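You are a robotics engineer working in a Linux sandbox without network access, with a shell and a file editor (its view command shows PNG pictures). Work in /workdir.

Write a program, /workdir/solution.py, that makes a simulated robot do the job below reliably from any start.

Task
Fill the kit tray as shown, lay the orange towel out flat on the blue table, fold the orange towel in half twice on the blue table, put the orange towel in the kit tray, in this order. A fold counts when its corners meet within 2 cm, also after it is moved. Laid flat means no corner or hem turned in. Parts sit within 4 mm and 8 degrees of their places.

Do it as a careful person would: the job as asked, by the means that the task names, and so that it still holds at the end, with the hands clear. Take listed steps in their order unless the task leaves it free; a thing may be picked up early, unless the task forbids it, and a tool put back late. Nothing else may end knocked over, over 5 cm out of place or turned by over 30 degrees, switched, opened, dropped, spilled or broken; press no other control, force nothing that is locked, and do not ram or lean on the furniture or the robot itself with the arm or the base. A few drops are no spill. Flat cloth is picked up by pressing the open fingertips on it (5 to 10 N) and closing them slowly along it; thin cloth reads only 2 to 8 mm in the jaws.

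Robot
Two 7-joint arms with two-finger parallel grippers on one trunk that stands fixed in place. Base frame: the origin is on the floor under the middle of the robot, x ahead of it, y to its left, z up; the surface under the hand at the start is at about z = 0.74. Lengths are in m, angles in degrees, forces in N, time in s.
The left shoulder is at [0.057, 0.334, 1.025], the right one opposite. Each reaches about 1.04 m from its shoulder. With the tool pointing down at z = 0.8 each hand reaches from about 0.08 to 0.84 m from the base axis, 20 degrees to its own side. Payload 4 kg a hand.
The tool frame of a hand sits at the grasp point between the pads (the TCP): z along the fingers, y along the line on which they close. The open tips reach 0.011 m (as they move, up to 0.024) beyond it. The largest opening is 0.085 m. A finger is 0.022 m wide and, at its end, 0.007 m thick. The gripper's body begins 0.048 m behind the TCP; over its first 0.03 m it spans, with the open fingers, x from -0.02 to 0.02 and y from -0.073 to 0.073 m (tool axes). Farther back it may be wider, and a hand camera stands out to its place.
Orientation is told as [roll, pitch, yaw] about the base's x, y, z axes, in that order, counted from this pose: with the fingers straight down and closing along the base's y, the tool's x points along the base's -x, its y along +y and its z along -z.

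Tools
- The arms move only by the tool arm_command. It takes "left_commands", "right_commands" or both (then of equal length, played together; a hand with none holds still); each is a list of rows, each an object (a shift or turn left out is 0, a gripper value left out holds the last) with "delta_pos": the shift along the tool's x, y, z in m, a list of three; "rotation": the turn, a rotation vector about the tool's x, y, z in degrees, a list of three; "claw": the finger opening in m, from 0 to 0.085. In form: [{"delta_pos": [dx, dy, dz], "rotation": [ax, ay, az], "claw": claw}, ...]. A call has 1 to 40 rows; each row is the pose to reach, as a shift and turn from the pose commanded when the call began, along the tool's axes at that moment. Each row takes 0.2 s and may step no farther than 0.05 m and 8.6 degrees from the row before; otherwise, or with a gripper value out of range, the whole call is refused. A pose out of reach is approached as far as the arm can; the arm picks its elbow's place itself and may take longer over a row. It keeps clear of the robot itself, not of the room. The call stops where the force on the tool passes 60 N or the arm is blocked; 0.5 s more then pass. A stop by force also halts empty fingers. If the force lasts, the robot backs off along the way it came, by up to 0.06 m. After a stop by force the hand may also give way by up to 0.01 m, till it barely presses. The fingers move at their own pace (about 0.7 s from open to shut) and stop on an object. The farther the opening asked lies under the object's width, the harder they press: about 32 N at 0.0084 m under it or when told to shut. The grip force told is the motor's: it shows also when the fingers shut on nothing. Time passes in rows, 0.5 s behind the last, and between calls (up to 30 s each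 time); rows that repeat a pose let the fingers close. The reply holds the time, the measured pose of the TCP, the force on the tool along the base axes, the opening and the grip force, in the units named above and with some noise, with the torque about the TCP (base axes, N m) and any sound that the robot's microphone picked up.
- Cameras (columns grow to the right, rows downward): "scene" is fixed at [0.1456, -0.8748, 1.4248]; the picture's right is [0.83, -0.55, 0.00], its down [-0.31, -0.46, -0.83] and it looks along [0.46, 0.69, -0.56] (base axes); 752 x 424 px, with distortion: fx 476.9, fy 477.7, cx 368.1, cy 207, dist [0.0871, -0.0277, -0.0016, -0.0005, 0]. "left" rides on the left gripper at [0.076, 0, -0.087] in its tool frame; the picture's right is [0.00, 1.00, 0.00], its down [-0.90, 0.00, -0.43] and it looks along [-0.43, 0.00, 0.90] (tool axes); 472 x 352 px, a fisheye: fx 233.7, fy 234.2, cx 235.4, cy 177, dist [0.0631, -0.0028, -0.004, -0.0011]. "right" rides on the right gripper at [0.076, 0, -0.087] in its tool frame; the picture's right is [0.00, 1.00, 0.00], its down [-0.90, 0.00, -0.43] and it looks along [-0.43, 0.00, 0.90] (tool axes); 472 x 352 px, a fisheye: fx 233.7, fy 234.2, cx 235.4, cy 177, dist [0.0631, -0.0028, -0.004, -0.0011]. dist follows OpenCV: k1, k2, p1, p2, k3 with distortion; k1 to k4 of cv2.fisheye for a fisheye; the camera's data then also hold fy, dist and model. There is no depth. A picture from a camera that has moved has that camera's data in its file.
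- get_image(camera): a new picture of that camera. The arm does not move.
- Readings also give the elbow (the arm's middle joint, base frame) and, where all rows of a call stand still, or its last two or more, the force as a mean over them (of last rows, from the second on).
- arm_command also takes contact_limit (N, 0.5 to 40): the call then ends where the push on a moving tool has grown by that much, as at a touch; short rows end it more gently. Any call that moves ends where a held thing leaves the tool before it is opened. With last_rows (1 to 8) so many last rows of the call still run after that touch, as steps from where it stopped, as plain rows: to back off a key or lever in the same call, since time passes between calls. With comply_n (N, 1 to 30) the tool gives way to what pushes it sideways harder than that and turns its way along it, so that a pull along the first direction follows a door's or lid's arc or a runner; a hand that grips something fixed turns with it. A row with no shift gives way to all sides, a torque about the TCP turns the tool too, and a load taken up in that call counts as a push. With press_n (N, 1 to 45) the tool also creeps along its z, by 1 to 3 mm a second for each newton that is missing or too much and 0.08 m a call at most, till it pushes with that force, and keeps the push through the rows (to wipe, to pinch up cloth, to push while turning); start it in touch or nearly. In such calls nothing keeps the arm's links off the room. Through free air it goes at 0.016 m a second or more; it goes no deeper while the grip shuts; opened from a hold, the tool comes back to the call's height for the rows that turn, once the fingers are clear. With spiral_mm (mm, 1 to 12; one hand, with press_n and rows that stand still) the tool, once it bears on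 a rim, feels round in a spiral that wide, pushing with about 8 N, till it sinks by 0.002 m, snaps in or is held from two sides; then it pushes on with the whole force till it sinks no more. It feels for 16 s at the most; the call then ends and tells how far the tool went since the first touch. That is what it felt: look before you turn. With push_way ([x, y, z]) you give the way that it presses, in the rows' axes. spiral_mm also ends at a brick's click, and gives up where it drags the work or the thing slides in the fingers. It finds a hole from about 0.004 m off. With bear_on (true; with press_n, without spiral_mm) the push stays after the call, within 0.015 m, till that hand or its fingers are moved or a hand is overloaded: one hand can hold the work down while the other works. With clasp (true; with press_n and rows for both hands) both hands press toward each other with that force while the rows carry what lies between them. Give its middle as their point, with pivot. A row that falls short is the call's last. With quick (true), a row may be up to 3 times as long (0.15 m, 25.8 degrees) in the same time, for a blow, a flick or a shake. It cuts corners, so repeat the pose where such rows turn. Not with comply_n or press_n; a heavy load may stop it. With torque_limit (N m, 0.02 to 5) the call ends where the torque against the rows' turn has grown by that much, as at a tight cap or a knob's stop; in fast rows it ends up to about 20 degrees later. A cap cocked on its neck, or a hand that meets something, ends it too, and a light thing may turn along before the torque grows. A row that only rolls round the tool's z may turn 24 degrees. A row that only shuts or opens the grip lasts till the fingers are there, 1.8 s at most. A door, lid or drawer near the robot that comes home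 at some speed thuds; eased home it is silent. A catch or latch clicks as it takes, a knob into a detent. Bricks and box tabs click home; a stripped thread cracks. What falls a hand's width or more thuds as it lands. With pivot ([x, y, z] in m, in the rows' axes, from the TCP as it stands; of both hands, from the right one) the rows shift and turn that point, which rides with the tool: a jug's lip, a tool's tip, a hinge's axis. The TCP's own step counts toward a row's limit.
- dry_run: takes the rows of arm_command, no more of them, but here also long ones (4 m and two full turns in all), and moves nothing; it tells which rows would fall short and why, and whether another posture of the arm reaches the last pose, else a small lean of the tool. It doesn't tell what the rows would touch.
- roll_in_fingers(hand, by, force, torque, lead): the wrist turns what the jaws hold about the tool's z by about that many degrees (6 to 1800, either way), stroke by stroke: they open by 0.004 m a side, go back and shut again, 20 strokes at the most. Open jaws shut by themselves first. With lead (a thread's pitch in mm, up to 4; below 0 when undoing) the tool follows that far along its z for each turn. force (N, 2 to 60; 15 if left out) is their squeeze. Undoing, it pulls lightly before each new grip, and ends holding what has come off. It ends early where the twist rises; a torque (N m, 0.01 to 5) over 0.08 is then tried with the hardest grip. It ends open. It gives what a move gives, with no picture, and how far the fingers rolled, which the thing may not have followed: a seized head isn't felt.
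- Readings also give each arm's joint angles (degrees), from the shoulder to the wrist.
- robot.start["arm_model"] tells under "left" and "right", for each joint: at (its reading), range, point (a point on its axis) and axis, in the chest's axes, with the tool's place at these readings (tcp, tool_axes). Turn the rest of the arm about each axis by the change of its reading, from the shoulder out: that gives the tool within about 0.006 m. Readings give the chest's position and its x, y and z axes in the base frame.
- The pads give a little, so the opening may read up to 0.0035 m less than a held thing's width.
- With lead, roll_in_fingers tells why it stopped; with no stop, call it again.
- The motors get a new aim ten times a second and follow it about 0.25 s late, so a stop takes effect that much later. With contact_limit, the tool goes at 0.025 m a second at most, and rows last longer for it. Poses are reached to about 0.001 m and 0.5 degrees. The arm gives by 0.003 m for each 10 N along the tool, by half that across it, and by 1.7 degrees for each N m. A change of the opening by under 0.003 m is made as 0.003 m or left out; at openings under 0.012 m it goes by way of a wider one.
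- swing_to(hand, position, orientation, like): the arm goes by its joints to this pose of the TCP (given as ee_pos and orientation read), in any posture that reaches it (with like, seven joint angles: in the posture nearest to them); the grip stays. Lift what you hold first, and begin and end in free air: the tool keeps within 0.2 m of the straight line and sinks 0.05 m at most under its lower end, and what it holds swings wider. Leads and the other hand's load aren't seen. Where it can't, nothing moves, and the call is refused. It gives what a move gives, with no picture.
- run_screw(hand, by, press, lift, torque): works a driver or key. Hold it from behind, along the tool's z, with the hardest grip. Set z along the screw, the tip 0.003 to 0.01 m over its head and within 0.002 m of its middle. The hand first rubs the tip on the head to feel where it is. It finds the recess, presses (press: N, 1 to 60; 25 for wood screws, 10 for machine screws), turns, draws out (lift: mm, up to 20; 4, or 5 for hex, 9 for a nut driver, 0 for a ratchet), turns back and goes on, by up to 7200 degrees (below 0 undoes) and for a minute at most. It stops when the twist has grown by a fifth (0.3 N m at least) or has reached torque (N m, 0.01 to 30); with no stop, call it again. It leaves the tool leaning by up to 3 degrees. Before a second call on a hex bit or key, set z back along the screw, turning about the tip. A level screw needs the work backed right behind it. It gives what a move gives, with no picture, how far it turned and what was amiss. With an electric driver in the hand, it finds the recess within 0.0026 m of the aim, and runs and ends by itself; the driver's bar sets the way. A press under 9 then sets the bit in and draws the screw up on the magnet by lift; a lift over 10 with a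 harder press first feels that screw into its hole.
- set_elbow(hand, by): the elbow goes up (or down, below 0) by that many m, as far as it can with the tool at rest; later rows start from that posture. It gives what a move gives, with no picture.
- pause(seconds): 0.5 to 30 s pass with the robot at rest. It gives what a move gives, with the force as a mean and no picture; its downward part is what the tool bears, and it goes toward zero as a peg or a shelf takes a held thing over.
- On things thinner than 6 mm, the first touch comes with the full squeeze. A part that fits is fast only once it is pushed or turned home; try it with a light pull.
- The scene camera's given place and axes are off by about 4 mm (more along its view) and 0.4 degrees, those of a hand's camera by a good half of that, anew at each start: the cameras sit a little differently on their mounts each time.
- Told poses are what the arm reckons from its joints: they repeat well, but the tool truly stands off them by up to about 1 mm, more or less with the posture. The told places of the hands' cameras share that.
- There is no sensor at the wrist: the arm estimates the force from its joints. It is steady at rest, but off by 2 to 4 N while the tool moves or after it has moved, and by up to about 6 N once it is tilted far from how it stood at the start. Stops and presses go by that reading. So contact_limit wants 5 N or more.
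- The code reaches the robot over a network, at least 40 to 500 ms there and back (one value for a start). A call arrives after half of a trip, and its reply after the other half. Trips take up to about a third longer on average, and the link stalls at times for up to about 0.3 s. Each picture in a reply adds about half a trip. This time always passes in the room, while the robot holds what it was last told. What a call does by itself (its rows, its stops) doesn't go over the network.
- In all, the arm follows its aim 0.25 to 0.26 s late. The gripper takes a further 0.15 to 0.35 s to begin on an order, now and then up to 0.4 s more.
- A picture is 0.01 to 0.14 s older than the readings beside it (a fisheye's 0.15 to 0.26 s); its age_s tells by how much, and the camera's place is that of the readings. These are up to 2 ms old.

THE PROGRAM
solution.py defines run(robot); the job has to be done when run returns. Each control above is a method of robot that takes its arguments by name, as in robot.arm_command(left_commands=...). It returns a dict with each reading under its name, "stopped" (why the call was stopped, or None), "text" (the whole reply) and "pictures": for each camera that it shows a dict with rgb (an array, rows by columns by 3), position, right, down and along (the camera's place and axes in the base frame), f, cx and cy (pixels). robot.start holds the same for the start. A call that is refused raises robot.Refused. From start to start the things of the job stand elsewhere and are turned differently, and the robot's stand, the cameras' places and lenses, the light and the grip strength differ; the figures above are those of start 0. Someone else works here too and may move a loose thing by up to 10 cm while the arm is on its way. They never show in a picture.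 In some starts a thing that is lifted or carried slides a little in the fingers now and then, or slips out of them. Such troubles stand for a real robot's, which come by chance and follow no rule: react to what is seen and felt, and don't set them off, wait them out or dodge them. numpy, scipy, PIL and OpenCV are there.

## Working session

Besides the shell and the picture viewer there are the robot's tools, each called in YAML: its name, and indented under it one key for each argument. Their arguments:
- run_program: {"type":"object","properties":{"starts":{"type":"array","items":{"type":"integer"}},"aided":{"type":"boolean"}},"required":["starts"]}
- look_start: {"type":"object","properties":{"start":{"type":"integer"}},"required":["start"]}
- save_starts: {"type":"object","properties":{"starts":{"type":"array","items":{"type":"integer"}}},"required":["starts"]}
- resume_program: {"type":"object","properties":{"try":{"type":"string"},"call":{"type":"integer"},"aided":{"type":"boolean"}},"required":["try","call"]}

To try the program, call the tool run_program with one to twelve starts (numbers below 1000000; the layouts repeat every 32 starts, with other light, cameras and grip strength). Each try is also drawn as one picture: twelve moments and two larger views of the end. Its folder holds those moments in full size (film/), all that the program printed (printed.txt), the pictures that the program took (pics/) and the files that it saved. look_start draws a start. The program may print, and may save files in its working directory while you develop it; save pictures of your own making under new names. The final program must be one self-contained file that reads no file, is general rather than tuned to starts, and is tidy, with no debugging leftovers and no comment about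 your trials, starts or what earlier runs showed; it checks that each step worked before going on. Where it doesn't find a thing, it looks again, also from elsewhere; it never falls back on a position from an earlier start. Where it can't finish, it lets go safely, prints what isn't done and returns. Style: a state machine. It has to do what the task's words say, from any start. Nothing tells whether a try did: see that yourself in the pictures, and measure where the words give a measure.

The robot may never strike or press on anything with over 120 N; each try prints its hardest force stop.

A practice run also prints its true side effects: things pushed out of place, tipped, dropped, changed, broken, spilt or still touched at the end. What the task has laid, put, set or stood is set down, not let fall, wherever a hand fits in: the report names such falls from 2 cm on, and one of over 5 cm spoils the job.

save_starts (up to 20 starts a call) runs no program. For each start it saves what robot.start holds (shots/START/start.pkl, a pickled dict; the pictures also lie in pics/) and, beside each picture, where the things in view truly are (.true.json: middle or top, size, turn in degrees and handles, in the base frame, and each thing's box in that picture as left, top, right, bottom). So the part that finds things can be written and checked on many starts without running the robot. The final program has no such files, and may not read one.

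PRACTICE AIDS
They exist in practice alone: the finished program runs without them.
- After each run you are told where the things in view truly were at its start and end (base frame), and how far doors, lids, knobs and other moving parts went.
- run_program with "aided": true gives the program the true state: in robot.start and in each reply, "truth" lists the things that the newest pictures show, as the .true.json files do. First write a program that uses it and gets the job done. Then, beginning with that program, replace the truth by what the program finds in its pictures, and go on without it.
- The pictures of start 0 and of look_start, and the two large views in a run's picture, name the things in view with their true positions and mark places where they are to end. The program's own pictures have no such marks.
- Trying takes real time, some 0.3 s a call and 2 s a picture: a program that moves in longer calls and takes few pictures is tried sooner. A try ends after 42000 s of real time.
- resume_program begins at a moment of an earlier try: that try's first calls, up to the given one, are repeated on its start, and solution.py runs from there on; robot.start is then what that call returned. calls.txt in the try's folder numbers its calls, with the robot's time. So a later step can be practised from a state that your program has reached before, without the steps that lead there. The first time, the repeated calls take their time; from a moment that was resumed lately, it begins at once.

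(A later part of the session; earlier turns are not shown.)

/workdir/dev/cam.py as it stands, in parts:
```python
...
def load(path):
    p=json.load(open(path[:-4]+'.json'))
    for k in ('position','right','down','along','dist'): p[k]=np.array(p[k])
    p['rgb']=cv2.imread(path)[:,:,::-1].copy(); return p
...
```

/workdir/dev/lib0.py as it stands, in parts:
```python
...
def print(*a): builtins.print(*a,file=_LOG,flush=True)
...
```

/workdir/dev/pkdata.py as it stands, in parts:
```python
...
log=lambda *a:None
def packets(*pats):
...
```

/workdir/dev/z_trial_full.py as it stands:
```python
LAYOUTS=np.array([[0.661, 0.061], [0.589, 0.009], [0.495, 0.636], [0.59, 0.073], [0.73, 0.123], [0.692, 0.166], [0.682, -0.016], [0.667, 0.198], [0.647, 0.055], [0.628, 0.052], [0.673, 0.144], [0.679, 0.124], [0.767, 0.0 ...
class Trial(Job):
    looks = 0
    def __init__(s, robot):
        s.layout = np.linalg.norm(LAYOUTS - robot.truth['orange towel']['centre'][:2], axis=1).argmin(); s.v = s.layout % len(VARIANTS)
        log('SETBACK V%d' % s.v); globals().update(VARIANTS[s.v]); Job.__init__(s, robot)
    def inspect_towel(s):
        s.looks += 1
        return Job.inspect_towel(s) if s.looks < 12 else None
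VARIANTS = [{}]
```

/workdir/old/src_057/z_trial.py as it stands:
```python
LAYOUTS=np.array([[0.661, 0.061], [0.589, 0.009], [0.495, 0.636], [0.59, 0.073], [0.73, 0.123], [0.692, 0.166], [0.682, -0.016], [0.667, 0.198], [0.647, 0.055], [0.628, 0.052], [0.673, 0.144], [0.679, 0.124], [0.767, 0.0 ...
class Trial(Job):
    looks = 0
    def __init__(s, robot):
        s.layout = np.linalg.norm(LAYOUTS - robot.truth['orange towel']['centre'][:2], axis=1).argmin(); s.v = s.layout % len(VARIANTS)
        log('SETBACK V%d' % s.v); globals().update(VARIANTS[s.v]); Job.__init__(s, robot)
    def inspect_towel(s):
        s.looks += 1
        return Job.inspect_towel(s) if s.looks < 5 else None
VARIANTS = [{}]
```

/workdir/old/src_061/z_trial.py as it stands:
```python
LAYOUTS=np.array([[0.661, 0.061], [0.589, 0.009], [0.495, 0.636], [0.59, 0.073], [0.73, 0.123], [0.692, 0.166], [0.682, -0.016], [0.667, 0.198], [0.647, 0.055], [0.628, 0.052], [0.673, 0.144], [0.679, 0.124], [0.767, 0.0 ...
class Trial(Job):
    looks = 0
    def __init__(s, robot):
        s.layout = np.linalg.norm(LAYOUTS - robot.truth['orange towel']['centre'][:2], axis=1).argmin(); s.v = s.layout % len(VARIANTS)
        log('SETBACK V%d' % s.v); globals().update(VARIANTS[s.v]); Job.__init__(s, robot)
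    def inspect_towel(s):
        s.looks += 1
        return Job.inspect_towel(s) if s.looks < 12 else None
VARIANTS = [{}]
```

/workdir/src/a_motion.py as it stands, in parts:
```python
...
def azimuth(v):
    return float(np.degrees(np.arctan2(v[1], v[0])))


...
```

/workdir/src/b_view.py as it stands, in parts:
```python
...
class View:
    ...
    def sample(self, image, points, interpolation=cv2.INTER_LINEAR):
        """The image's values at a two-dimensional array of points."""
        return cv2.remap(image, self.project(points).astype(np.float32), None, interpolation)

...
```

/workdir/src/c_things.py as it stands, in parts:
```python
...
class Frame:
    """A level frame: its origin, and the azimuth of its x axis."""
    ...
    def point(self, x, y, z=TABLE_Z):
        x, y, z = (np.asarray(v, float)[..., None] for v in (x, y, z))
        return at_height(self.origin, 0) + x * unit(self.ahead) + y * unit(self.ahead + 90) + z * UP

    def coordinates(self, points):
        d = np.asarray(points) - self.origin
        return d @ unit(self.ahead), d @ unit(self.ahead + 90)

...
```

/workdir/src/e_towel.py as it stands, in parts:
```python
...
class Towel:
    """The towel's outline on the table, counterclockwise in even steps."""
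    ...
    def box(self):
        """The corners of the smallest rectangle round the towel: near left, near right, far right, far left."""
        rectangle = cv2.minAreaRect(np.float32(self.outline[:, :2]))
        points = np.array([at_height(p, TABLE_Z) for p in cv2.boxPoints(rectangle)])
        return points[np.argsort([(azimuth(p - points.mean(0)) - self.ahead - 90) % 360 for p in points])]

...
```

```bash
cd /workdir && cat src/e_towel.py; cat src/b_view.py; cat dev/pkdata.py; cat /tmp/p1.py
```

```text
# ---------------------------------------------------------------- seeing the towel

TOWEL_SIDE, LAYER = 0.35, 0.006


@dataclass(frozen=True)
class Corner:
    """A point of the towel's outline where two fairly straight edges meet."""
    index: int
    point: np.ndarray
    inward: float
    angle: float
    bluntness: float  # how far the cloth ends short of where the edges would meet
    waviness: float

    @property
    def doubt(self):
        """Small for a true corner that lies flat."""
        return abs(self.angle - 90) / 20 + self.bluntness / 0.008 + self.waviness / 0.002


def deepest_shadow(view, grid, mask, cell):
    """How much darker than its surroundings the darkest line well inside the mask is."""
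    seen = ndimage.binary_fill_holes(mask) & (view.labels_at(grid) != UNSEEN)
    inside = ndimage.distance_transform_edt(ndimage.binary_erosion(seen))
    light = np.log(view.sample(np.ascontiguousarray(view.rgb[..., 0]), grid) + 0.02)
    shadow = ndimage.gaussian_filter(light, 0.008 / cell) - ndimage.gaussian_filter(light, 0.002 / cell)
    return shadow[inside > 0.031 / cell].max(initial=0.0)


class Towel:
    """The towel's outline on the table, counterclockwise in even steps."""
    STEP = 0.002

    def __init__(self, table, ahead, views, layers):
        self.ahead, cell, z = ahead, 0.001, TABLE_Z + layers * LAYER / 2
        grid = table.point(*np.mgrid[0.003:0.445:cell, table.right_end + 0.03:table.left_end:cell], z)
        redness = []
        for view in views:
            red, _, blue = cv2.split(view.rgb)
            ratio = view.sample((red - blue) / (red + blue + 0.1), grid)
            redness.append(np.where(view.labels_at(grid) == UNSEEN, np.nan, ratio))
        mask = largest_blob(ndimage.binary_opening(np.fmin.reduce(redness) > 0.1, iterations=2))
        self.area = ndimage.binary_fill_holes(mask).sum() * cell ** 2
        if self.area < 0.008:
            raise Setback("the towel is not in sight")
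        self.is_smooth = min(deepest_shadow(view, grid, mask, cell) for view in views) < 0.1
        contours, _ = cv2.findContours(np.uint8(mask), cv2.RETR_EXTERNAL, cv2.CHAIN_APPROX_NONE)
        columns, rows = contours[0][:, 0].T
        line = ndimage.gaussian_filter1d(grid[rows, columns], 1.5, axis=0, mode="wrap")
        run = np.r_[0, np.cumsum(np.linalg.norm(np.diff(line, axis=0), axis=1))]
        self.outline = np.stack([np.interp(np.arange(0, run[-1], self.STEP), run, v) for v in line.T], 1)

    def stretch(self, index, start, end):
        """The outline between two distances from one of its points."""
        steps = np.linspace(start, end, round(abs(end - start) / self.STEP) + 1) / self.STEP
        return self.outline[(index + np.round(steps).astype(int)) % len(self.outline)]

    def index_near(self, point):
        return np.linalg.norm((self.outline - point)[:, :2], axis=1).argmin()

    def edge_near(self, point):
        return at_height(self.stretch(self.index_near(point), -0.012, 0.012).mean(0), TABLE_Z)

    def corner_near(self, point):
        return min((corner.point for corner in self.corners), key=lambda p: flat_distance(p, point), default=point)

    @cached_property
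    def corners(self):
        before, after = (np.roll(self.outline, by, axis=0) - self.outline for by in (14, -14))
        bend = np.degrees(np.arctan2(np.cross(after, before)[:, 2], (after * before).sum(1))) % 360
        sharpest = (bend == ndimage.minimum_filter1d(bend, 25, mode="wrap")) & (bend < 150)
        return [self._corner(index) for index in np.flatnonzero(sharpest)]

    def _corner(self, index):
        legs = [self.stretch(index, 0.012 * way, 0.056 * way) for way in (1, -1)]
        ways = [azimuth(leg[-8:].mean(0) - leg[:8].mean(0)) for leg in legs]
        normals = np.array([unit(ways[0] - 90), unit(ways[1] + 90)])
        angle = (ways[1] - ways[0]) % 360
        inward = ways[0] + angle / 2
        offsets = [leg @ normal for leg, normal in zip(legs, normals)]
        meeting = np.linalg.lstsq(normals, np.mean(offsets, axis=1), rcond=None)[0]
        tip = self.outline[index]
        bluntness = flat_distance(meeting, tip)
        point = meeting if bluntness < 0.008 else tip - 0.004 * unit(inward)
        return Corner(index, at_height(point, TABLE_Z), wrap(inward), angle, bluntness, np.std(offsets, axis=1).max())

    @cached_property
    def box(self):
        """The corners of the smallest rectangle round the towel: near left, near right, far right, far left."""
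        rectangle = cv2.minAreaRect(np.float32(self.outline[:, :2]))
        points = np.array([at_height(p, TABLE_Z) for p in cv2.boxPoints(rectangle)])
        return points[np.argsort([(azimuth(p - points.mean(0)) - self.ahead - 90) % 360 for p in points])]

    @property
    def size(self):
        """Along the table and across it."""
        return flat_distance(*self.box[:2]), flat_distance(*self.box[1:3])

    @cached_property
    def outermost(self):
        """The corners nearest to those of the box."""
        return [self._corner(self.index_near(point)) for point in self.box]

    @property
    def is_flat(self):
        tips = self.outline[[corner.index for corner in self.outermost]]
        sides, diagonals = (np.linalg.norm(tips - np.roll(tips, by, axis=0), axis=1) for by in (1, 2))
        log("FLAT?", np.int32(sides * 1e3), np.int32(diagonals[:2] * 1e3), np.round([c.doubt for c in self.outermost], 1))
        return (self.area > 0.95 * TOWEL_SIDE ** 2 and sides.min() > 0.94 * TOWEL_SIDE
                and diagonals.min() > 1.33 * TOWEL_SIDE and max(corner.doubt for corner in self.outermost) < 1.9)

    def is_rectangle(self, least, most):
        return (self.is_smooth and np.all(np.clip(self.size, least, most) == self.size)
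                and self.area > 0.85 * np.prod(self.size))

    @property
    def is_folded_once(self):
        return self.is_rectangle((0.335, 0.165), (0.375, 0.186))

    @property
    def is_folded_twice(self):
        return self.is_rectangle(0.165, 0.202)


# ---------------------------------------------------------------- planning the towel's moves

@dataclass(frozen=True)
class Bench(Frame):
    """The strip of the table on which the towel is laid and folded, with a hand on either side."""
    is_sideways: bool = False

    @classmethod
    def across(cls, table, tray):
        return cls(table.point(0.0, max(0.0, table.coordinates(tray.origin)[1] + 0.44)), table.ahead)

    @classmethod
    def for_both_arms(cls, table, tray):
        """Across the table; where the right arm is too short for that, along it toward the tray."""
        bench = cls.across(table, tray)
        if flat_distance(bench.point(table.FREE_DEPTH, -TOWEL_SIDE / 2), SHOULDER["right"]) < 1.0:
            return bench
        return cls(bench.point(0.23, 0.135), table.ahead - 90, is_sideways=True)

    def half_turn(self, hand, turn):
        """180 where a wrist can't well take that turn (the left hand's, mirrored for the right one) here,
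        so that the fingers swap places; else 0."""
        pose = Pose(self.point(0.2, SIDE[hand] * TOWEL_SIDE / 2), self.ahead + SIDE[hand] * turn)
        return 180 * (abs(wrist_turn(hand, pose)) > 130)

    def lane(self, hand):
        """The line along the table on which one hand alone can draw the towel out."""
        if self.is_sideways:
            return Frame(self.point(0.17, min(0.0, 0.1 * SIDE[hand])), self.ahead)
        return Frame(self.point(0.2, 0.03), self.ahead + 90 * SIDE[hand])


@dataclass(frozen=True)
class Pinch:
    """Fingers astride the towel's edge: one on the table beside it, the other on the cloth."""
    hand: str
    edge: np.ndarray
    inward: float
    head: float
    opening: float = 0.048
    gap: float = 0.008  # between the outer finger and the edge
    slope: float = 3.0  # of the line from the outer fingertip up to the inner one

    @classmethod
    def of_corner(cls, hand, corner, bench):
        """Along the corner's diagonal, or as nearly so as the arm's reach allows."""
        across = 90 * SIDE[hand] + bench.half_turn(hand, 45)
        choices = [cls(hand, corner.point, corner.inward + skew, wrap(corner.inward + skew + across))
                   for skew in (0, -10, 10, -20, 20)]
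        return min(choices, key=lambda pinch: max(abs(pinch.pose.tilt), 30) if pinch.pose else 90)

    @classmethod
    def of_middle(cls, hand, towel):
        middle = towel.outline.mean(0)
        head = azimuth(middle - SHOULDER[hand])
        return cls(hand, middle, head + 90, head, opening=0.04, gap=0.02, slope=0.0)

    @property
    def middle(self):
        return at_height(self.edge, TABLE_Z) + (self.opening / 2 - self.gap) * unit(self.inward)

    @cached_property
    def pose(self):
        """With the lowest edge of the fingertips on the table; None if it is out of reach."""
        roll = self.slope * np.sign(wrap(self.inward - self.head))
        for tilt in (0, 6, 12, -12, 18, 24, -24, 30, 36, 42, 48):
            rise = np.sin(np.radians([abs(tilt), self.slope])) @ [0.011, self.opening / 2 + 0.007]
            pose = Pose.of_tips(self.middle + rise * UP, self.head, tilt, roll, self.opening)
            if in_reach(self.hand, pose) and in_reach(self.hand, pose.shifted(0.1 * UP)):
                return pose
        return None

    def on_top(self):
        """Both fingers on the cloth, which takes up the top layer alone."""
        return replace(self, opening=0.04, gap=-0.018, slope=0.0)

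    def is_possible(self, terrain):
        if not self.pose:
            return False
        points = self.pose.p + hand_points(self.opening) @ self.pose.axes.T
        return terrain.overlap(points, 0.004) < 0.006


class Hem:
    """The towel's outline from one corner on to another."""

    def __init__(self, towel, first, second, bench):
        length = (second.index - first.index) % len(towel.outline) * towel.STEP
        self.span = flat_distance(first.point, second.point)
        self.doubt = (first.doubt + second.doubt + min(abs(length - TOWEL_SIDE + 0.005) / 0.02, 4)
                      + max(0.0, self.span - TOWEL_SIDE - 0.01) / 0.02)
        self.turn = wrap(azimuth(second.point - first.point) + 90 - bench.ahead)  # 0 for a straight near hem
        self.is_near = abs(self.turn) < 90
        self.last = second
        ends = (first, second) if self.is_near else (second, first)
        self.pinches = [Pinch.of_corner(*choice, bench) for choice in zip(HANDS, ends)]

    def is_handy(self, terrain):
        return abs(wrap(self.turn, 180)) < 50 and all(pinch.is_possible(terrain) for pinch in self.pinches)


def find_hems(towel, bench, sides):
    """What looks like whole hems, the likeliest first. sides tells which will do: True near ones, False far ones."""
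    hems = [Hem(towel, *ends, bench) for ends in itertools.permutations(towel.corners, 2)]
    hems = [hem for hem in hems if hem.is_near in sides and hem.doubt < 9 and hem.span > 0.22]
    log("HEM", sorted((round(float(h.doubt + 2 * (not h.is_near)), 1), bool(h.is_near)) for h in hems)[:3])
    return sorted(hems, key=lambda hem: hem.doubt + 2 * (abs(hem.turn) > 50))


def plan_single_pinch(towel, terrain):
    """A pinch of the clearest corner that a hand gets at, or else of the middle."""
    options = []
    for corner in sorted(towel.corners, key=lambda corner: corner.doubt):
        for hand in sorted(HANDS, key=lambda hand: flat_distance(corner.point, SHOULDER[hand])):
            bearing = azimuth(corner.point - SHOULDER[hand])
            options.append(Pinch(hand, corner.point, corner.inward, bearing + wrap(corner.inward + 90 - bearing, 180)))
    for pinch in options + [Pinch.of_middle(hand, towel) for hand in HANDS]:
        if pinch.is_possible(terrain):
            return pinch
    raise Setback("no hand gets at the towel")


# ---------------------------------------------------------------- pictures

UNSEEN, OTHER, TABLE, DARK, GREY, LIGHT, BLUISH, PURPLE, BLUE, GREEN, YELLOW, RED, ORANGE = range(13)
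TABLE_COLOUR = np.float32([0.45, 0.61, 0.79])


def classify(rgb):
    """Colour classes of a picture that is balanced on the table's blue."""
    hue, sat, value = cv2.split(cv2.cvtColor(rgb, cv2.COLOR_RGB2HSV))
    coloured = sat * value > 0.07
    grey = ~coloured | (value < 0.22) | (sat < 0.31 + 0.25 * np.maximum(0, 0.7 - value))
    yellow_from = 65 - 40 * sat
    rules = [(BLUE, coloured & (abs(hue - 217) < 14) & (sat > 0.70 - 0.1 * value)),
             (TABLE, ~grey & (hue > 195) & (hue < 217)),
             (BLUISH, ~grey & (hue >= 217) & (hue <= 231)),
             (PURPLE, coloured & (abs(hue - 262) < 31) & (sat > 0.31)),
             (GREEN, coloured & (abs(hue - 145) < 45) & (sat > 0.25)),
             (RED, coloured & (abs(wrap(hue + 12)) < 20) & (sat > 0.45)),
             (YELLOW, coloured & (hue > yellow_from) & (hue < 85) & (sat > 0.25)),
             (ORANGE, coloured & (hue > 8) & (hue <= yellow_from) & (sat > 0.25)),
             (DARK, grey & (value < 0.3)),
             (GREY, grey & (value < 0.62)),
             (LIGHT, grey)]
    return np.select([mask for _, mask in rules], [label for label, _ in rules], OTHER).astype(np.uint8)


def largest_blob(mask):
    labels, count = ndimage.label(mask)
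    return labels == 1 + np.argmax(np.bincount(labels.ravel())[1:]) if count else mask


def convex_fill(canvas, pixels, value):
    hull = cv2.convexHull(np.round(np.clip(pixels, -1e4, 1e4) * 16).astype(np.int32))
    cv2.fillConvexPoly(canvas, hull, value, shift=4)


def climb(score, start, steps, halvings):
    """Pattern search for the greatest score. Returns the place and its score."""
    place, steps = np.array(start, float), np.array(steps, float)
    best = score(place)
    for _ in range(halvings):
        for _ in range(12):
            before = best
            for move in np.vstack([np.diag(steps), -np.diag(steps)]):
                if move.any() and (value := score(place + move)) > best:
                    place, best = place + move, value
            if best == before:
                break
        steps /= 2
    return place, best


class View:
    """One picture of a hand camera, with its geometry and colour classes."""

    def __init__(self, picture, pose, width):
        self.pose, self.width = pose, width
        self.position = np.array(picture["position"])
        self.axes = np.array([picture[name] for name in ("right", "down", "along")])
        self.focus = np.array([picture["f"], picture["fy"]])
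        self.centre = np.array([picture["cx"], picture["cy"]])
        self.lens = np.poly1d([*picture["dist"][::-1], 1.0])
        rgb = cv2.GaussianBlur(np.asarray(picture["rgb"], np.float32) / 255, (0, 0), 0.6)
        self.rgb = rgb * self._balance(rgb)
        self.labels = classify(self.rgb)
        self._blank_hand()

    def remounted(self, mount_error):
        """The same picture, with the camera shifted and turned on its mount."""
        view = copy.copy(self)
        view.position = self.position + self.pose.axes @ mount_error[:3]
        view.axes = Rotation.from_rotvec(self.pose.axes @ mount_error[3:], degrees=True).apply(self.axes)
        return view

    def project(self, points):
        d = (np.asarray(points) - self.position) @ self.axes.T
        across = np.hypot(d[..., 0], d[..., 1]) + 1e-12
        angle = np.minimum(np.arctan2(across, d[..., 2]), 1.5)
        return d[..., :2] * (angle * self.lens(angle ** 2) / across)[..., None] * self.focus + self.centre

    def on_plane(self, pixels, z):
        """Where the rays through these pixels meet a level plane."""
        d = (np.asarray(pixels, float) - self.centre) / self.focus
        bent = np.linalg.norm(d, axis=-1, keepdims=True) + 1e-12
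        angles = np.linspace(0, 1.5, 300)
        angle = np.interp(bent, angles * self.lens(angles ** 2), angles)
        ray = np.concatenate([d / bent * np.sin(angle), np.cos(angle)], -1) @ self.axes
        return self.position + ray * (z - self.position[2]) / np.minimum(ray[..., 2:], -1e-3)

    def sample(self, image, points, interpolation=cv2.INTER_LINEAR):
        """The image's values at a two-dimensional array of points."""
        return cv2.remap(image, self.project(points).astype(np.float32), None, interpolation)

    def labels_at(self, points):
        return self.sample(self.labels, points, cv2.INTER_NEAREST)

    @staticmethod
    def _balance(rgb):
        hue, sat, value = cv2.split(cv2.cvtColor(rgb, cv2.COLOR_RGB2HSV))
        table = (abs(hue - 205) < 25) & (sat > 0.12) & (value > 0.35)
        if table.sum() < 500:
            return np.ones(3, np.float32)
        chroma = sat * value
        table &= chroma > 0.75 * np.percentile(chroma[table], 80)
        return TABLE_COLOUR / np.median(rgb[table], axis=0)

    def _blank_hand(self):
        hidden = np.zeros_like(self.labels)
        for box in finger_boxes(self.width):
            convex_fill(hidden, self.project(self.pose.p + box @ self.pose.axes.T), 1)
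        rows, columns = np.indices(hidden.shape)
        right, down = (columns - self.centre[0]) / self.focus[0], (rows - self.centre[1]) / self.focus[1]
        hidden[(np.hypot(right, down) > 1.18) | (down > 0.58) | ((down > 0.4) & (abs(right) > 0.4))] = 1
        self.labels[cv2.dilate(hidden, np.ones((7, 7), np.uint8)) > 0] = UNSEEN

exec(open('dev/off.py').read())
log=lambda *a:None
def packets(*pats):
    for d in sorted(g for a in pats for g in glob.glob('runs/'+a)):
        run=d[5:]; ns=[None,None]; cyc=-1
        for l in open(d+'/log.txt'):
            if (m:=re.match(r'\s+#(\d+) pic [lr]',l)): ns=[ns[1],int(m[1])]
            elif l.startswith('SETBACK V'): cyc+=1
            elif l.startswith('TABLE'): tb=[float(x) for x in l.split()[1:]]
            elif (m:=re.match(r'TOWEL([45])',l)):
                (v0,_),(v1,T)=shot(run,ns[0]),shot(run,ns[1]); t=T['orange towel']; c=np.array(t['own_corners']); k=c[:,2].argmax()
                table=Table(np.array([*tb[:2],0]),tb[2],0,0); y=table.coordinates(t['centre'])[1]; table=replace(table,right_end=y-.22,left_end=y+.2)
                if abs(wrap(azimuth(c.mean(0)-t['centre'])+45-tb[2]))>30: continue
                yield dict(name='%s.%d T%s'%(run[1:3]+'_'+run[9:],cyc,m[1]),layers=int(m[1]),views=[v0,v1],table=table,c=c,top=c[k],line=l.strip(),max=1e3*max(flat_distance(a,b) for a in c for b in c),run=run,ns=ns)
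exec(open('dev/pkdata.py').read())
ims=[]
for i,p in enumerate(packets('072_*')):
    if i%6>1: continue
    tw=Towel(p['table'],p['table'].ahead,p['views'],p['layers']); f=Frame(tw.box[2],azimuth(tw.box[0]-tw.box[1])-90)
    cell=.0005; x,y=np.mgrid[.008:-.06:-cell,.06:-.008:-cell]; v=p['views'][1]; z=.74+.024+.004*(p['layers']-4)
    g=np.log(v.sample(np.ascontiguousarray(v.rgb[...,1]),f.point(x,y,z))+.02); r=np.log(v.sample(np.ascontiguousarray(v.rgb[...,0]),f.point(x,y,z))+.02)
    s=(g+r)/2; im=np.uint8(np.clip(170+600*(s-np.median(s[90:,:40])),0,255)); im=cv2.cvtColor(im,cv2.COLOR_GRAY2BGR)
    for q in p['c']:
        u,w=f.coordinates(v.on_plane(v.project(q+.003*UP),z)); cv2.circle(im,(int((.06-w)/cell),int((.008-u)/cell)),2,(0,0,255) if (q==p['top']).all() else (0,200,0),-1)
    cv2.putText(im,p['name'][3:],(2,130),0,.4,(0,0,0)); ims.append(im)
tile(ims[:27],9)
```

```bash
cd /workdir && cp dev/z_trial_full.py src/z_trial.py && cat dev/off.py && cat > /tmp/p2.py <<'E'
exec(open('dev/pkdata.py').read())
P=list(packets('05[0-5]_*','06[0-2]_*','072_*'))
print(len(P))
for p in P:
    if p['run'][:3] in('055','062','072','061'): print(p['name'],p['line'][16:])
E
python3 /tmp/p2.py
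```

```text
import sys,glob,json,re,pickle,os
sys.path.insert(0,'dev')
for _f in sorted(glob.glob('src/[a-y]_*.py')): exec(compile(open(_f).read(),_f,'exec'))
import cam; from data import frames
np.set_printoptions(precision=4,suppress=True,linewidth=200)
def state(f,k):
    h=f[:-4].split('_')[-1]; last=None
    for l in open(os.path.dirname(f)+'/../log.txt'):
        m=re.match(r'\s+#(\d+) [\d.]+ (\w) (\[.*?\]) (\[.*?\]) F .*? w ([-\d.]+)',l)
        if m and int(m[1])<k and m[2]==h[0]: last=m
    y,r,t=Rotation.from_euler('xyz',eval(last[4]),degrees=True).as_euler('ZXY',degrees=True)
    return Pose(np.array(eval(last[3])),wrap(y-180),t,-r),float(last[5])
def view(f,k): return View(cam.load(f),*state(f,k))
PAL=np.uint8([[0,0,0],[255,0,255],[230,190,150],[70,70,70],[255,255,255],[200,0,130],[255,0,0],[0,170,0],[0,255,255],[0,0,255],[0,140,255]])
def bgr(v): return np.clip(v.rgb[:,:,::-1]*255,0,255).astype(np.uint8).copy()
def tile(ims,cols,out='view/a.png'):
    H=max(i.shape[0] for i in ims);W=max(i.shape[1] for i in ims)
    ims=[np.pad(i,((0,H-i.shape[0]),(0,W-i.shape[1]),(0,0))) for i in ims]
    while len(ims)%cols: ims.append(ims[0]*0)
    cv2.imwrite(out,np.vstack([np.hstack(ims[i:i+cols]) for i in range(0,len(ims),cols)]))
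from pic import pic
PAL=np.uint8([[0,0,0],[255,0,255],[230,190,150],[50,50,50],[130,130,130],[255,255,255],[255,160,160],[200,0,130],[255,0,0],[0,170,0],[0,255,255],[0,0,255],[0,140,255]])
@lru_cache
def _shots(run): return pickle.load(open(glob.glob(f'runs/{run}')[0]+'/views.pkl','rb'))
def shot(run,n):
    s=_shots(run)[n]
    return View(cam.load(pic(run,n)),Pose(*s['pose']),s['width']).remounted(s['mount']),s['truth']
def tagged(pattern,tag):
    for d in sorted(glob.glob(f'runs/{pattern}')):
        n=None
        for l in open(d+'/log.txt'):
            if (m:=re.match(r'\s+#(\d+) pic [lr]',l)): n=int(m[1])
            elif re.search(tag,l): yield os.path.basename(d),n,l.strip()
def true_part(k,T):
    t=T[k.name]; return Part(k,np.array(t['centre']),np.eye(3)).moved(0,0,0,t['yaw'])
def draw_part(im,v,part,z=1,col=(0,255,0)):
    for s in (part.kind.body,part.kind.cap):
        cv2.polylines(im,[cv2.convexHull(np.int32(((v.project(part.place(s))+.5)*z-.5)*16))],True,col,1,cv2.LINE_AA,4)
222
55_117.0 T4  size 178 175 (-5 -15) (-2 -11) (0 -10) MAX 16 z [20 13  8  3]
55_117.0 T5  size 187 180 (-2 -7) (-2 -4) (-4 6) MAX 13 z [26 13  8  7]
55_118.0 T4  size 177 181 (-1 -9) (-6 -16) (-5 -16) MAX 17 z [24 20  9  3]
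55_118.0 T5  size 188 184 (-4 -7) (-6 -10) (-8 1) MAX 11 z [28 24  7  7]
55_119.0 T4  size 179 177 (-1 -13) (-3 -14) (-1 -14) MAX 14 z [21 14  8  3]
55_119.0 T5  size 186 183 (-2 -15) (-4 -15) (-5 -7) MAX 15 z [26 15 10  7]
55_120.0 T4  size 176 173 (3 -12) (5 -14) (5 -10) MAX 15 z [21 14  8  3]
55_120.0 T5  size 187 178 (0 -7) (3 -2) (-6 9) MAX 17 z [24 10  7  7]
55_121.0 T4  size 176 178 (-0 -11) (-3 -15) (-2 -16) MAX 16 z [20 13  8  3]
55_121.0 T5  size 181 181 (-1 -13) (-6 -13) (-7 -9) MAX 14 z [25 17 11  7]
55_122.0 T4  size 185 176 (2 -11) (-2 -9) (2 -6) MAX 11 z [22 17  9  3]
55_122.0 T5  size 189 184 (-2 -8) (-4 -3) (-6 7) MAX 16 z [24 18  9  7]
55_123.0 T4  size 182 177 (-1 -17) (-3 -14) (-2 -9) MAX 17 z [22 13  8  3]
55_123.0 T5  size 191 181 (-4 -11) (-2 -5) (-4 4) MAX 14 z [26 12  9  7]
55_124.0 T4  size 184 175 (2 -14) (5 -10) (5 -7) MAX 14 z [23 13  8  3]
55_124.0 T5  size 194 183 (2 -10) (1 -1) (-4 7) MAX 18 z [28  9  8  7]
55_125.0 T4  size 178 175 (-0 -12) (-0 -16) (1 -12) MAX 16 z [22 21  8  3]
55_125.0 T5  size 184 180 (0 -14) (-2 -13) (-2 -3) MAX 14 z [27 13  8  7]
55_126.0 T4  size 181 175 (4 -9) (3 -13) (4 -8) MAX 13 z [22 20  8  3]
55_126.0 T5  size 191 181 (5 -5) (-0 -5) (-5 7) MAX 16 z [25 21  7  7]
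55_127.0 T4  size 175 176 (1 -9) (-3 -9) (1 -7) MAX 9 z [22 14  8  3]
55_127.0 T5  size 185 181 (-2 -6) (-8 -8) (-5 7) MAX 15 z [25 12  7  7]
55_128.0 T4  size 181 176 (6 -10) (4 -9) (5 -8) MAX 12 z [22 14  8  3]
55_128.0 T5  size 192 183 (5 -5) (3 -0) (0 8) MAX 14 z [27 11  8  7]
61_546.0 T4  size 181 176 (-4 -16) (1 -11) (1 -11) MAX 17 z [21 12  9  3]
61_546.0 T5  size 192 187 (-1 -9) (2 -3) (-1 6) MAX 15 z [26  9  8  7]
61_546.0 T4  size 181 181 (-4 -17) (-5 -14) (-13 -20) MAX 24 z [27 21 14  3]
61_546.0 T5  size 190 182 (-3 -24) (-0 -21) (-2 -14) MAX 24 z [33 18 13  7]
61_610.0 T4  size 182 176 (1 -13) (-2 -12) (3 -4) MAX 13 z [20 14  9  3]
61_610.0 T5  size 190 184 (-0 -7) (-2 -6) (-3 6) MAX 13 z [24 13  7  7]
62_141.0 T4  size 182 178 (-1 -13) (-1 -12) (-0 -9) MAX 13 z [20 14  8  3]
62_141.0 T5  size 187 187 (-2 -10) (-9 -11) (-17 -3) MAX 18 z [22 15  9  7]
62_142.0 T4  size 178 174 (1 -15) (2 -15) (2 -12) MAX 15 z [21 14  8  3]
62_142.0 T5  size 183 178 (2 -15) (-0 -12) (-3 -6) MAX 16 z [26 15 10  7]
62_143.0 T4  size 181 177 (2 -11) (4 -9) (6 -6) MAX 11 z [20 13  8  3]
62_143.0 T5  size 188 184 (1 -6) (4 -2) (4 7) MAX 13 z [27 12  8  7]
62_144.0 T4  size 185 175 (2 -13) (3 -10) (4 -6) MAX 13 z [20 13  8  3]
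62_144.0 T5  size 191 182 (1 -9) (1 -3) (-6 12) MAX 22 z [22 10  7  7]
62_145.0 T4  size 182 175 (6 -15) (4 -14) (3 -14) MAX 16 z [23 14  9  3]
62_145.0 T5  size 189 180 (7 -13) (5 -11) (3 -6) MAX 15 z [29 16 11  7]
62_146.0 T4  size 176 178 (4 -8) (1 -13) (4 -11) MAX 13 z [20 13  8  3]
62_146.0 T5  size 187 182 (1 -2) (-2 -4) (-4 9) MAX 13 z [24 14  7  7]
62_147.0 T4  size 177 180 (5 -3) (1 -7) (4 -5) MAX 7 z [24 20  8  3]
62_147.0 T5  size 186 182 (6 -1) (6 1) (3 12) MAX 14 z [23 20  7  7]
62_148.0 T4  size 178 175 (1 -12) (-0 -11) (2 -9) MAX 12 z [22 14  8  3]
62_148.0 T5  size 187 182 (-1 -9) (-2 -6) (-7 5) MAX 15 z [26 12  7  7]
62_642.0 T4  size 178 174 (2 -14) (-1 -13) (1 -10) MAX 14 z [20 14  8  3]
62_642.0 T5  size 190 182 (1 -10) (1 -8) (-1 7) MAX 17 z [24 12  7  7]
62_706.0 T4  size 181 177 (-0 -16) (-4 -14) (-4 -12) MAX 16 z [20 14  9  3]
62_706.0 T5  size 188 183 (3 -11) (-0 -14) (-3 -8) MAX 14 z [28 16 10  7]
72_149.0 T4  size 179 178 (-0 -13) (-2 -12) (-2 -12) MAX 13 z [20 14  8  3]
72_149.0 T5  size 182 182 (-1 -13) (-3 -11) (-2 -3) MAX 13 z [27 14  9  7]
72_149.1 T4  size 176 183 (6 -5) (4 -18) (4 -18) MAX 18 z [27 18 17  3]
72_149.1 T5  size 183 180 (3 -8) (-0 -16) (3 -6) MAX 16 z [31 18 11  7]
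72_149.2 T4  size 181 179 (0 -17) (-4 -16) (-3 -13) MAX 17 z [20 20  8  3]
72_149.2 T5  size 188 182 (2 -11) (-3 -17) (2 -10) MAX 17 z [25 24 10  7]
72_150.0 T4  size 180 184 (4 5) (-3 -15) (-1 -16) MAX 21 z [23 19  9  3]
72_150.0 T5  size 182 187 (5 6) (-5 -10) (-5 -1) MAX 18 z [27 24 10  7]
72_150.1 T4  size 182 184 (-2 -5) (-7 -23) (-2 -16) MAX 24 z [27 18  9  5]
72_150.1 T5  size 181 182 (1 2) (-5 -8) (-21 -19) MAX 31 z [31 22  9  7]
72_150.2 T4  size 183 181 (4 -0) (-6 -24) (4 -17) MAX 26 z [20 14 14  4]
72_150.2 T5  size 185 186 (2 5) (-9 -17) (-7 0) MAX 25 z [20 15  9  7]
72_150.3 T4  size 179 176 (4 -3) (-1 -15) (2 -10) MAX 15 z [25 18  8  3]
72_150.3 T5  size 184 180 (5 -4) (0 -7) (-3 9) MAX 16 z [27 12  7  7]
72_151.0 T4  size 182 176 (11 -7) (14 -8) (16 1) MAX 16 z [23 13  6  3]
72_151.0 T5  size 188 181 (14 -9) (15 -9) (19 4) MAX 20 z [28 14  8  7]
72_151.1 T4  size 179 185 (4 -1) (2 -14) (7 -9) MAX 14 z [20 14  7  3]
72_151.1 T5  size 182 191 (0 2) (-4 -6) (-3 7) MAX 12 z [24 18  8  7]
72_151.2 T4  size 183 180 (16 0) (20 -10) (22 -2) MAX 22 z [24 20  8  3]
72_151.2 T5  size 184 184 (17 3) (20 -0) (17 21) MAX 27 z [28 21  7  7]
72_151.3 T4  size 181 180 (-2 -13) (0 -10) (4 -9) MAX 13 z [29 21  9  3]
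72_151.3 T5  size 188 185 (-4 -8) (-0 -5) (4 4) MAX 15 z [30 13  7  7]
72_152.0 T4  size 176 177 (2 -10) (2 -9) (4 -7) MAX 10 z [20 14  8  3]
72_152.0 T5  size 188 181 (1 -6) (2 -5) (0 10) MAX 16 z [25 12  7  7]
72_152.1 T4  size 181 184 (12 -12) (7 -25) (16 -20) MAX 26 z [35 18  9  3]
72_152.1 T5  size 184 186 (7 -5) (4 -14) (8 2) MAX 16 z [30 23  7  7]
72_152.2 T4  size 182 184 (3 5) (-3 -17) (4 -20) MAX 25 z [18 14 19  3]
72_152.2 T5  size 186 189 (2 5) (-7 -16) (1 -6) MAX 22 z [20 14 21  7]
72_152.3 T4  size 179 186 (-6 -8) (-6 -22) (-0 -18) MAX 23 z [29 17 17  3]
72_152.3 T5  size 183 188 (-2 -22) (-4 -41) (1 -32) MAX 41 z [33 20  7  7]
72_153.0 T4  size 180 176 (0 -13) (0 -12) (3 -10) MAX 13 z [21 14  8  3]
72_153.0 T5  size 185 182 (0 -13) (-1 -11) (1 -3) MAX 13 z [27 14  9  7]
72_153.1 T4  size 179 178 (7 -10) (7 -12) (7 -13) MAX 15 z [21 17  9  3]
72_153.1 T5  size 185 181 (-1 -9) (2 -8) (4 0) MAX 10 z [28 15  9  7]
72_153.2 T4  size 179 181 (4 -6) (-3 -15) (1 -12) MAX 15 z [28 16 17  5]
72_153.2 T5  size 174 187 (-0 2) (-9 -21) (-11 -7) MAX 25 z [22 15 14  7]
72_153.3 T4  size 179 179 (-3 -16) (6 -9) (6 -11) MAX 16 z [22 13 11  6]
72_153.3 T5  size 194 184 (-8 -10) (0 -1) (-9 15) MAX 25 z [20  7  9  7]
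72_154.0 T4  size 181 181 (0 -14) (-3 -22) (1 -18) MAX 22 z [21 14  8  3]
72_154.0 T5  size 188 182 (0 -11) (-1 -9) (0 -2) MAX 11 z [27 15  9  7]
72_154.1 T4  size 178 187 (-7 -7) (-3 -16) (3 -16) MAX 16 z [27 18 18  9]
72_154.1 T5  size 184 188 (-8 -2) (-6 -12) (-6 -12) MAX 14 z [31 21 17 10]
72_154.2 T4  size 184 180 (-5 -15) (4 -6) (4 -8) MAX 16 z [20 14  9  3]
72_154.2 T5  size 192 188 (-13 -6) (-4 8) (-5 4) MAX 17 z [30 10 14  7]
72_154.3 T4  size 179 179 (1 -17) (1 -18) (4 -18) MAX 19 z [21 14  8  3]
72_154.3 T5  size 187 184 (0 -10) (3 -8) (6 3) MAX 14 z [25 13  7  7]
72_155.0 T4  size 180 180 (-1 -14) (-0 -13) (3 -13) MAX 14 z [20 14  9  3]
72_155.0 T5  size 185 183 (-1 -20) (-4 -21) (0 -15) MAX 22 z [25 14  8  7]
72_155.1 T4  size 184 177 (1 -18) (4 -19) (8 -11) MAX 19 z [30 17  7  3]
72_155.1 T5  size 190 181 (-2 -18) (3 -14) (8 -2) MAX 18 z [34 12  7  7]
72_155.2 T4  size 177 183 (-1 -7) (-3 -10) (-4 -9) MAX 11 z [21 16 10  3]
72_155.2 T5  size 185 186 (1 -4) (-2 -8) (-9 3) MAX 13 z [22 15 10  7]
72_156.0 T4  size 180 174 (2 -13) (-1 -12) (0 -10) MAX 13 z [23 13  8  3]
72_156.0 T5  size 190 181 (3 -10) (1 -8) (1 3) MAX 13 z [27 12  7  7]
72_156.1 T4  size 183 180 (13 -19) (11 -16) (3 -14) MAX 23 z [25 19  8  3]
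72_156.1 T5  size 193 183 (12 -16) (7 -9) (0 -1) MAX 19 z [29 19 10  7]
72_156.2 T4  size 175 181 (-2 -10) (-2 -14) (-5 -18) MAX 18 z [24 20 16  3]
72_156.2 T5  size 190 183 (-2 -23) (-0 -16) (-19 -6) MAX 24 z [39 31 28 19]
72_156.3 T4  size 179 176 (-2 -17) (-4 -14) (0 -10) MAX 17 z [22 15  9  6]
72_156.3 T5  size 187 180 (-2 -19) (0 -18) (5 -9) MAX 19 z [25 14  7  7]
72_157.0 T4  size 181 178 (2 -12) (3 -14) (5 -12) MAX 15 z [22 14  8  3]
72_157.0 T5  size 185 183 (2 -12) (3 -8) (4 -1) MAX 12 z [26 14 10  7]
72_157.1 T4  size 178 188 (-0 -2) (-0 -12) (-4 -16) MAX 16 z [25 14  8  3]
72_157.1 T5  size 179 190 (2 -0) (-2 -4) (-6 -1) MAX 8 z [24 17 12  7]
72_157.2 T4  size 183 177 (1 -15) (-5 -13) (-0 -8) MAX 15 z [20 18 11  6]
72_157.2 T5  size 191 183 (0 -14) (-1 -16) (3 -3) MAX 16 z [25 24 13  7]
72_157.3 T4  size 181 177 (-2 -14) (-4 -12) (1 -7) MAX 14 z [21 20  9  3]
72_157.3 T5  size 191 185 (0 -8) (-3 -4) (-7 10) MAX 19 z [24 12  7  7]
72_158.0 T4  size 176 181 (-2 -9) (0 -14) (0 -15) MAX 15 z [23 20  9  3]
72_158.0 T5  size 185 184 (2 -13) (1 -12) (-1 -8) MAX 13 z [27 17 11  7]
72_158.1 T4  size 180 177 (-1 -11) (-3 -17) (-2 -13) MAX 17 z [21 17  8  3]
72_158.1 T5  size 185 180 (-0 -23) (-1 -27) (3 -20) MAX 27 z [28 17  9  7]
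72_158.2 T4  size 180 176 (1 -14) (-4 -15) (4 -8) MAX 15 z [23 19 12  8]
72_158.2 T5  size 191 181 (-1 -11) (-7 -10) (-0 -2) MAX 12 z [25 21 13  9]
72_158.3 T4  size 180 176 (9 -11) (8 -16) (9 -11) MAX 18 z [23 19  8  3]
72_158.3 T5  size 185 180 (5 -7) (5 -8) (9 -0) MAX 9 z [25 15  9  7]
72_770.0 T4  size 171 177 ROUGH (1 -1) (-3 -4) (-1 -13) MAX 13 z [20 14  9  3]
72_802.0 T4  size 178 184 (-1 -1) (0 -10) (6 -7) MAX 10 z [21 15 10  3]
72_802.0 T5  size 184 185 (4 1) (2 -8) (0 6) MAX 15 z [23 16  9  7]
```

```bash
cd /workdir && cat > dev/pkprof.py <<'E'
exec(open('dev/pkdata.py').read())
out=[]
for p in packets('05[0-5]_*','06[0-2]_*','072_*'):
    tw=Towel(p['table'],p['table'].ahead,p['views'],p['layers']); f=Frame(tw.box[2],azimuth(tw.box[0]-tw.box[1])-90)
    cell=.001; x,y=np.mgrid[.008:-.0701:-cell,-.008:.0701:cell]; z=.74+.024+.004*(p['layers']-4)
    ims=[v.sample(v.rgb,f.point(x,y,z)) for v in p['views']]
    out.append(dict(name=p['name'],ims=ims,c=np.array([[*f.coordinates(q),q[2]-.74] for q in p['c']]),max=p['max'],outline=np.array(f.coordinates(tw.outline)).T,size=tw.size,ok=tw.is_folded_twice,cams=[[*f.coordinates(v.position),v.position[2]-.74] for v in p['views']]))
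pickle.dump(out,open('/tmp/pk.pkl','wb'))
E
time python3 dev/pkprof.py; cat > /tmp/p3.py <<'E'
import pickle,numpy as np,cv2
from scipy import ndimage
D=pickle.load(open('/tmp/pk.pkl','rb'))
print(D[0]['cams'],D[-1]['cams'],D[-3]['cams'])
ims=[]
for p in D[100::5][:24]:
    im=np.full((150,240,3),255,np.uint8); top=p['c'][p['c'][:,2].argmax()]
    for k,rgb in enumerate(p['ims']):
        s=np.log(rgb[...,:2]+.02).mean(-1)
        for ax,col,t in ((0,(0,0,255),top[1]),(1,(255,0,0),-top[0])):
            prof=(s if ax==0 else s.T)[28:48].mean(0); prof-=prof[50:60].mean()
            cv2.polylines(im,[np.int32(np.c_[np.arange(len(prof))*4,40+40*ax-300*prof])],False,col)
            cv2.line(im,(int((t*1e3+8)*4),0),(int((t*1e3+8)*4),150),col)
    cv2.putText(im,p['name'],(120,140),0,.4,(0,0,0)); ims.append(np.pad(im,((1,1),(1,1),(0,0))))
cv2.imwrite('view/a.png',np.vstack([np.hstack(ims[i:i+6]) for i in range(0,24,6)]))
E
rm -f view/a.png; python3 /tmp/p3.py
```

```text
[[np.float64(-0.09569806207310075), np.float64(0.09444886701970891), np.float64(0.27807455052098495)], [np.float64(-0.09297941239291144), np.float64(0.0946231202529443), np.float64(0.2786740996940946)]] [[np.float64(-0.08784828102570258), np.float64(0.07721741992815324), np.float64(0.2829714054769479)], [np.float64(-0.08774787402389932), np.float64(0.07737791265455951), np.float64(0.28346508647983226)]] [[np.float64(-0.08548995476166571), np.float64(0.08094987365857999), np.float64(0.2816609855416068)], [np.float64(-0.08961375226691162), np.float64(0.081953763558093), np.float64(0.2829452824465175)]]
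real	0m48.445s
user	0m40.983s
sys	0m7.636s
```

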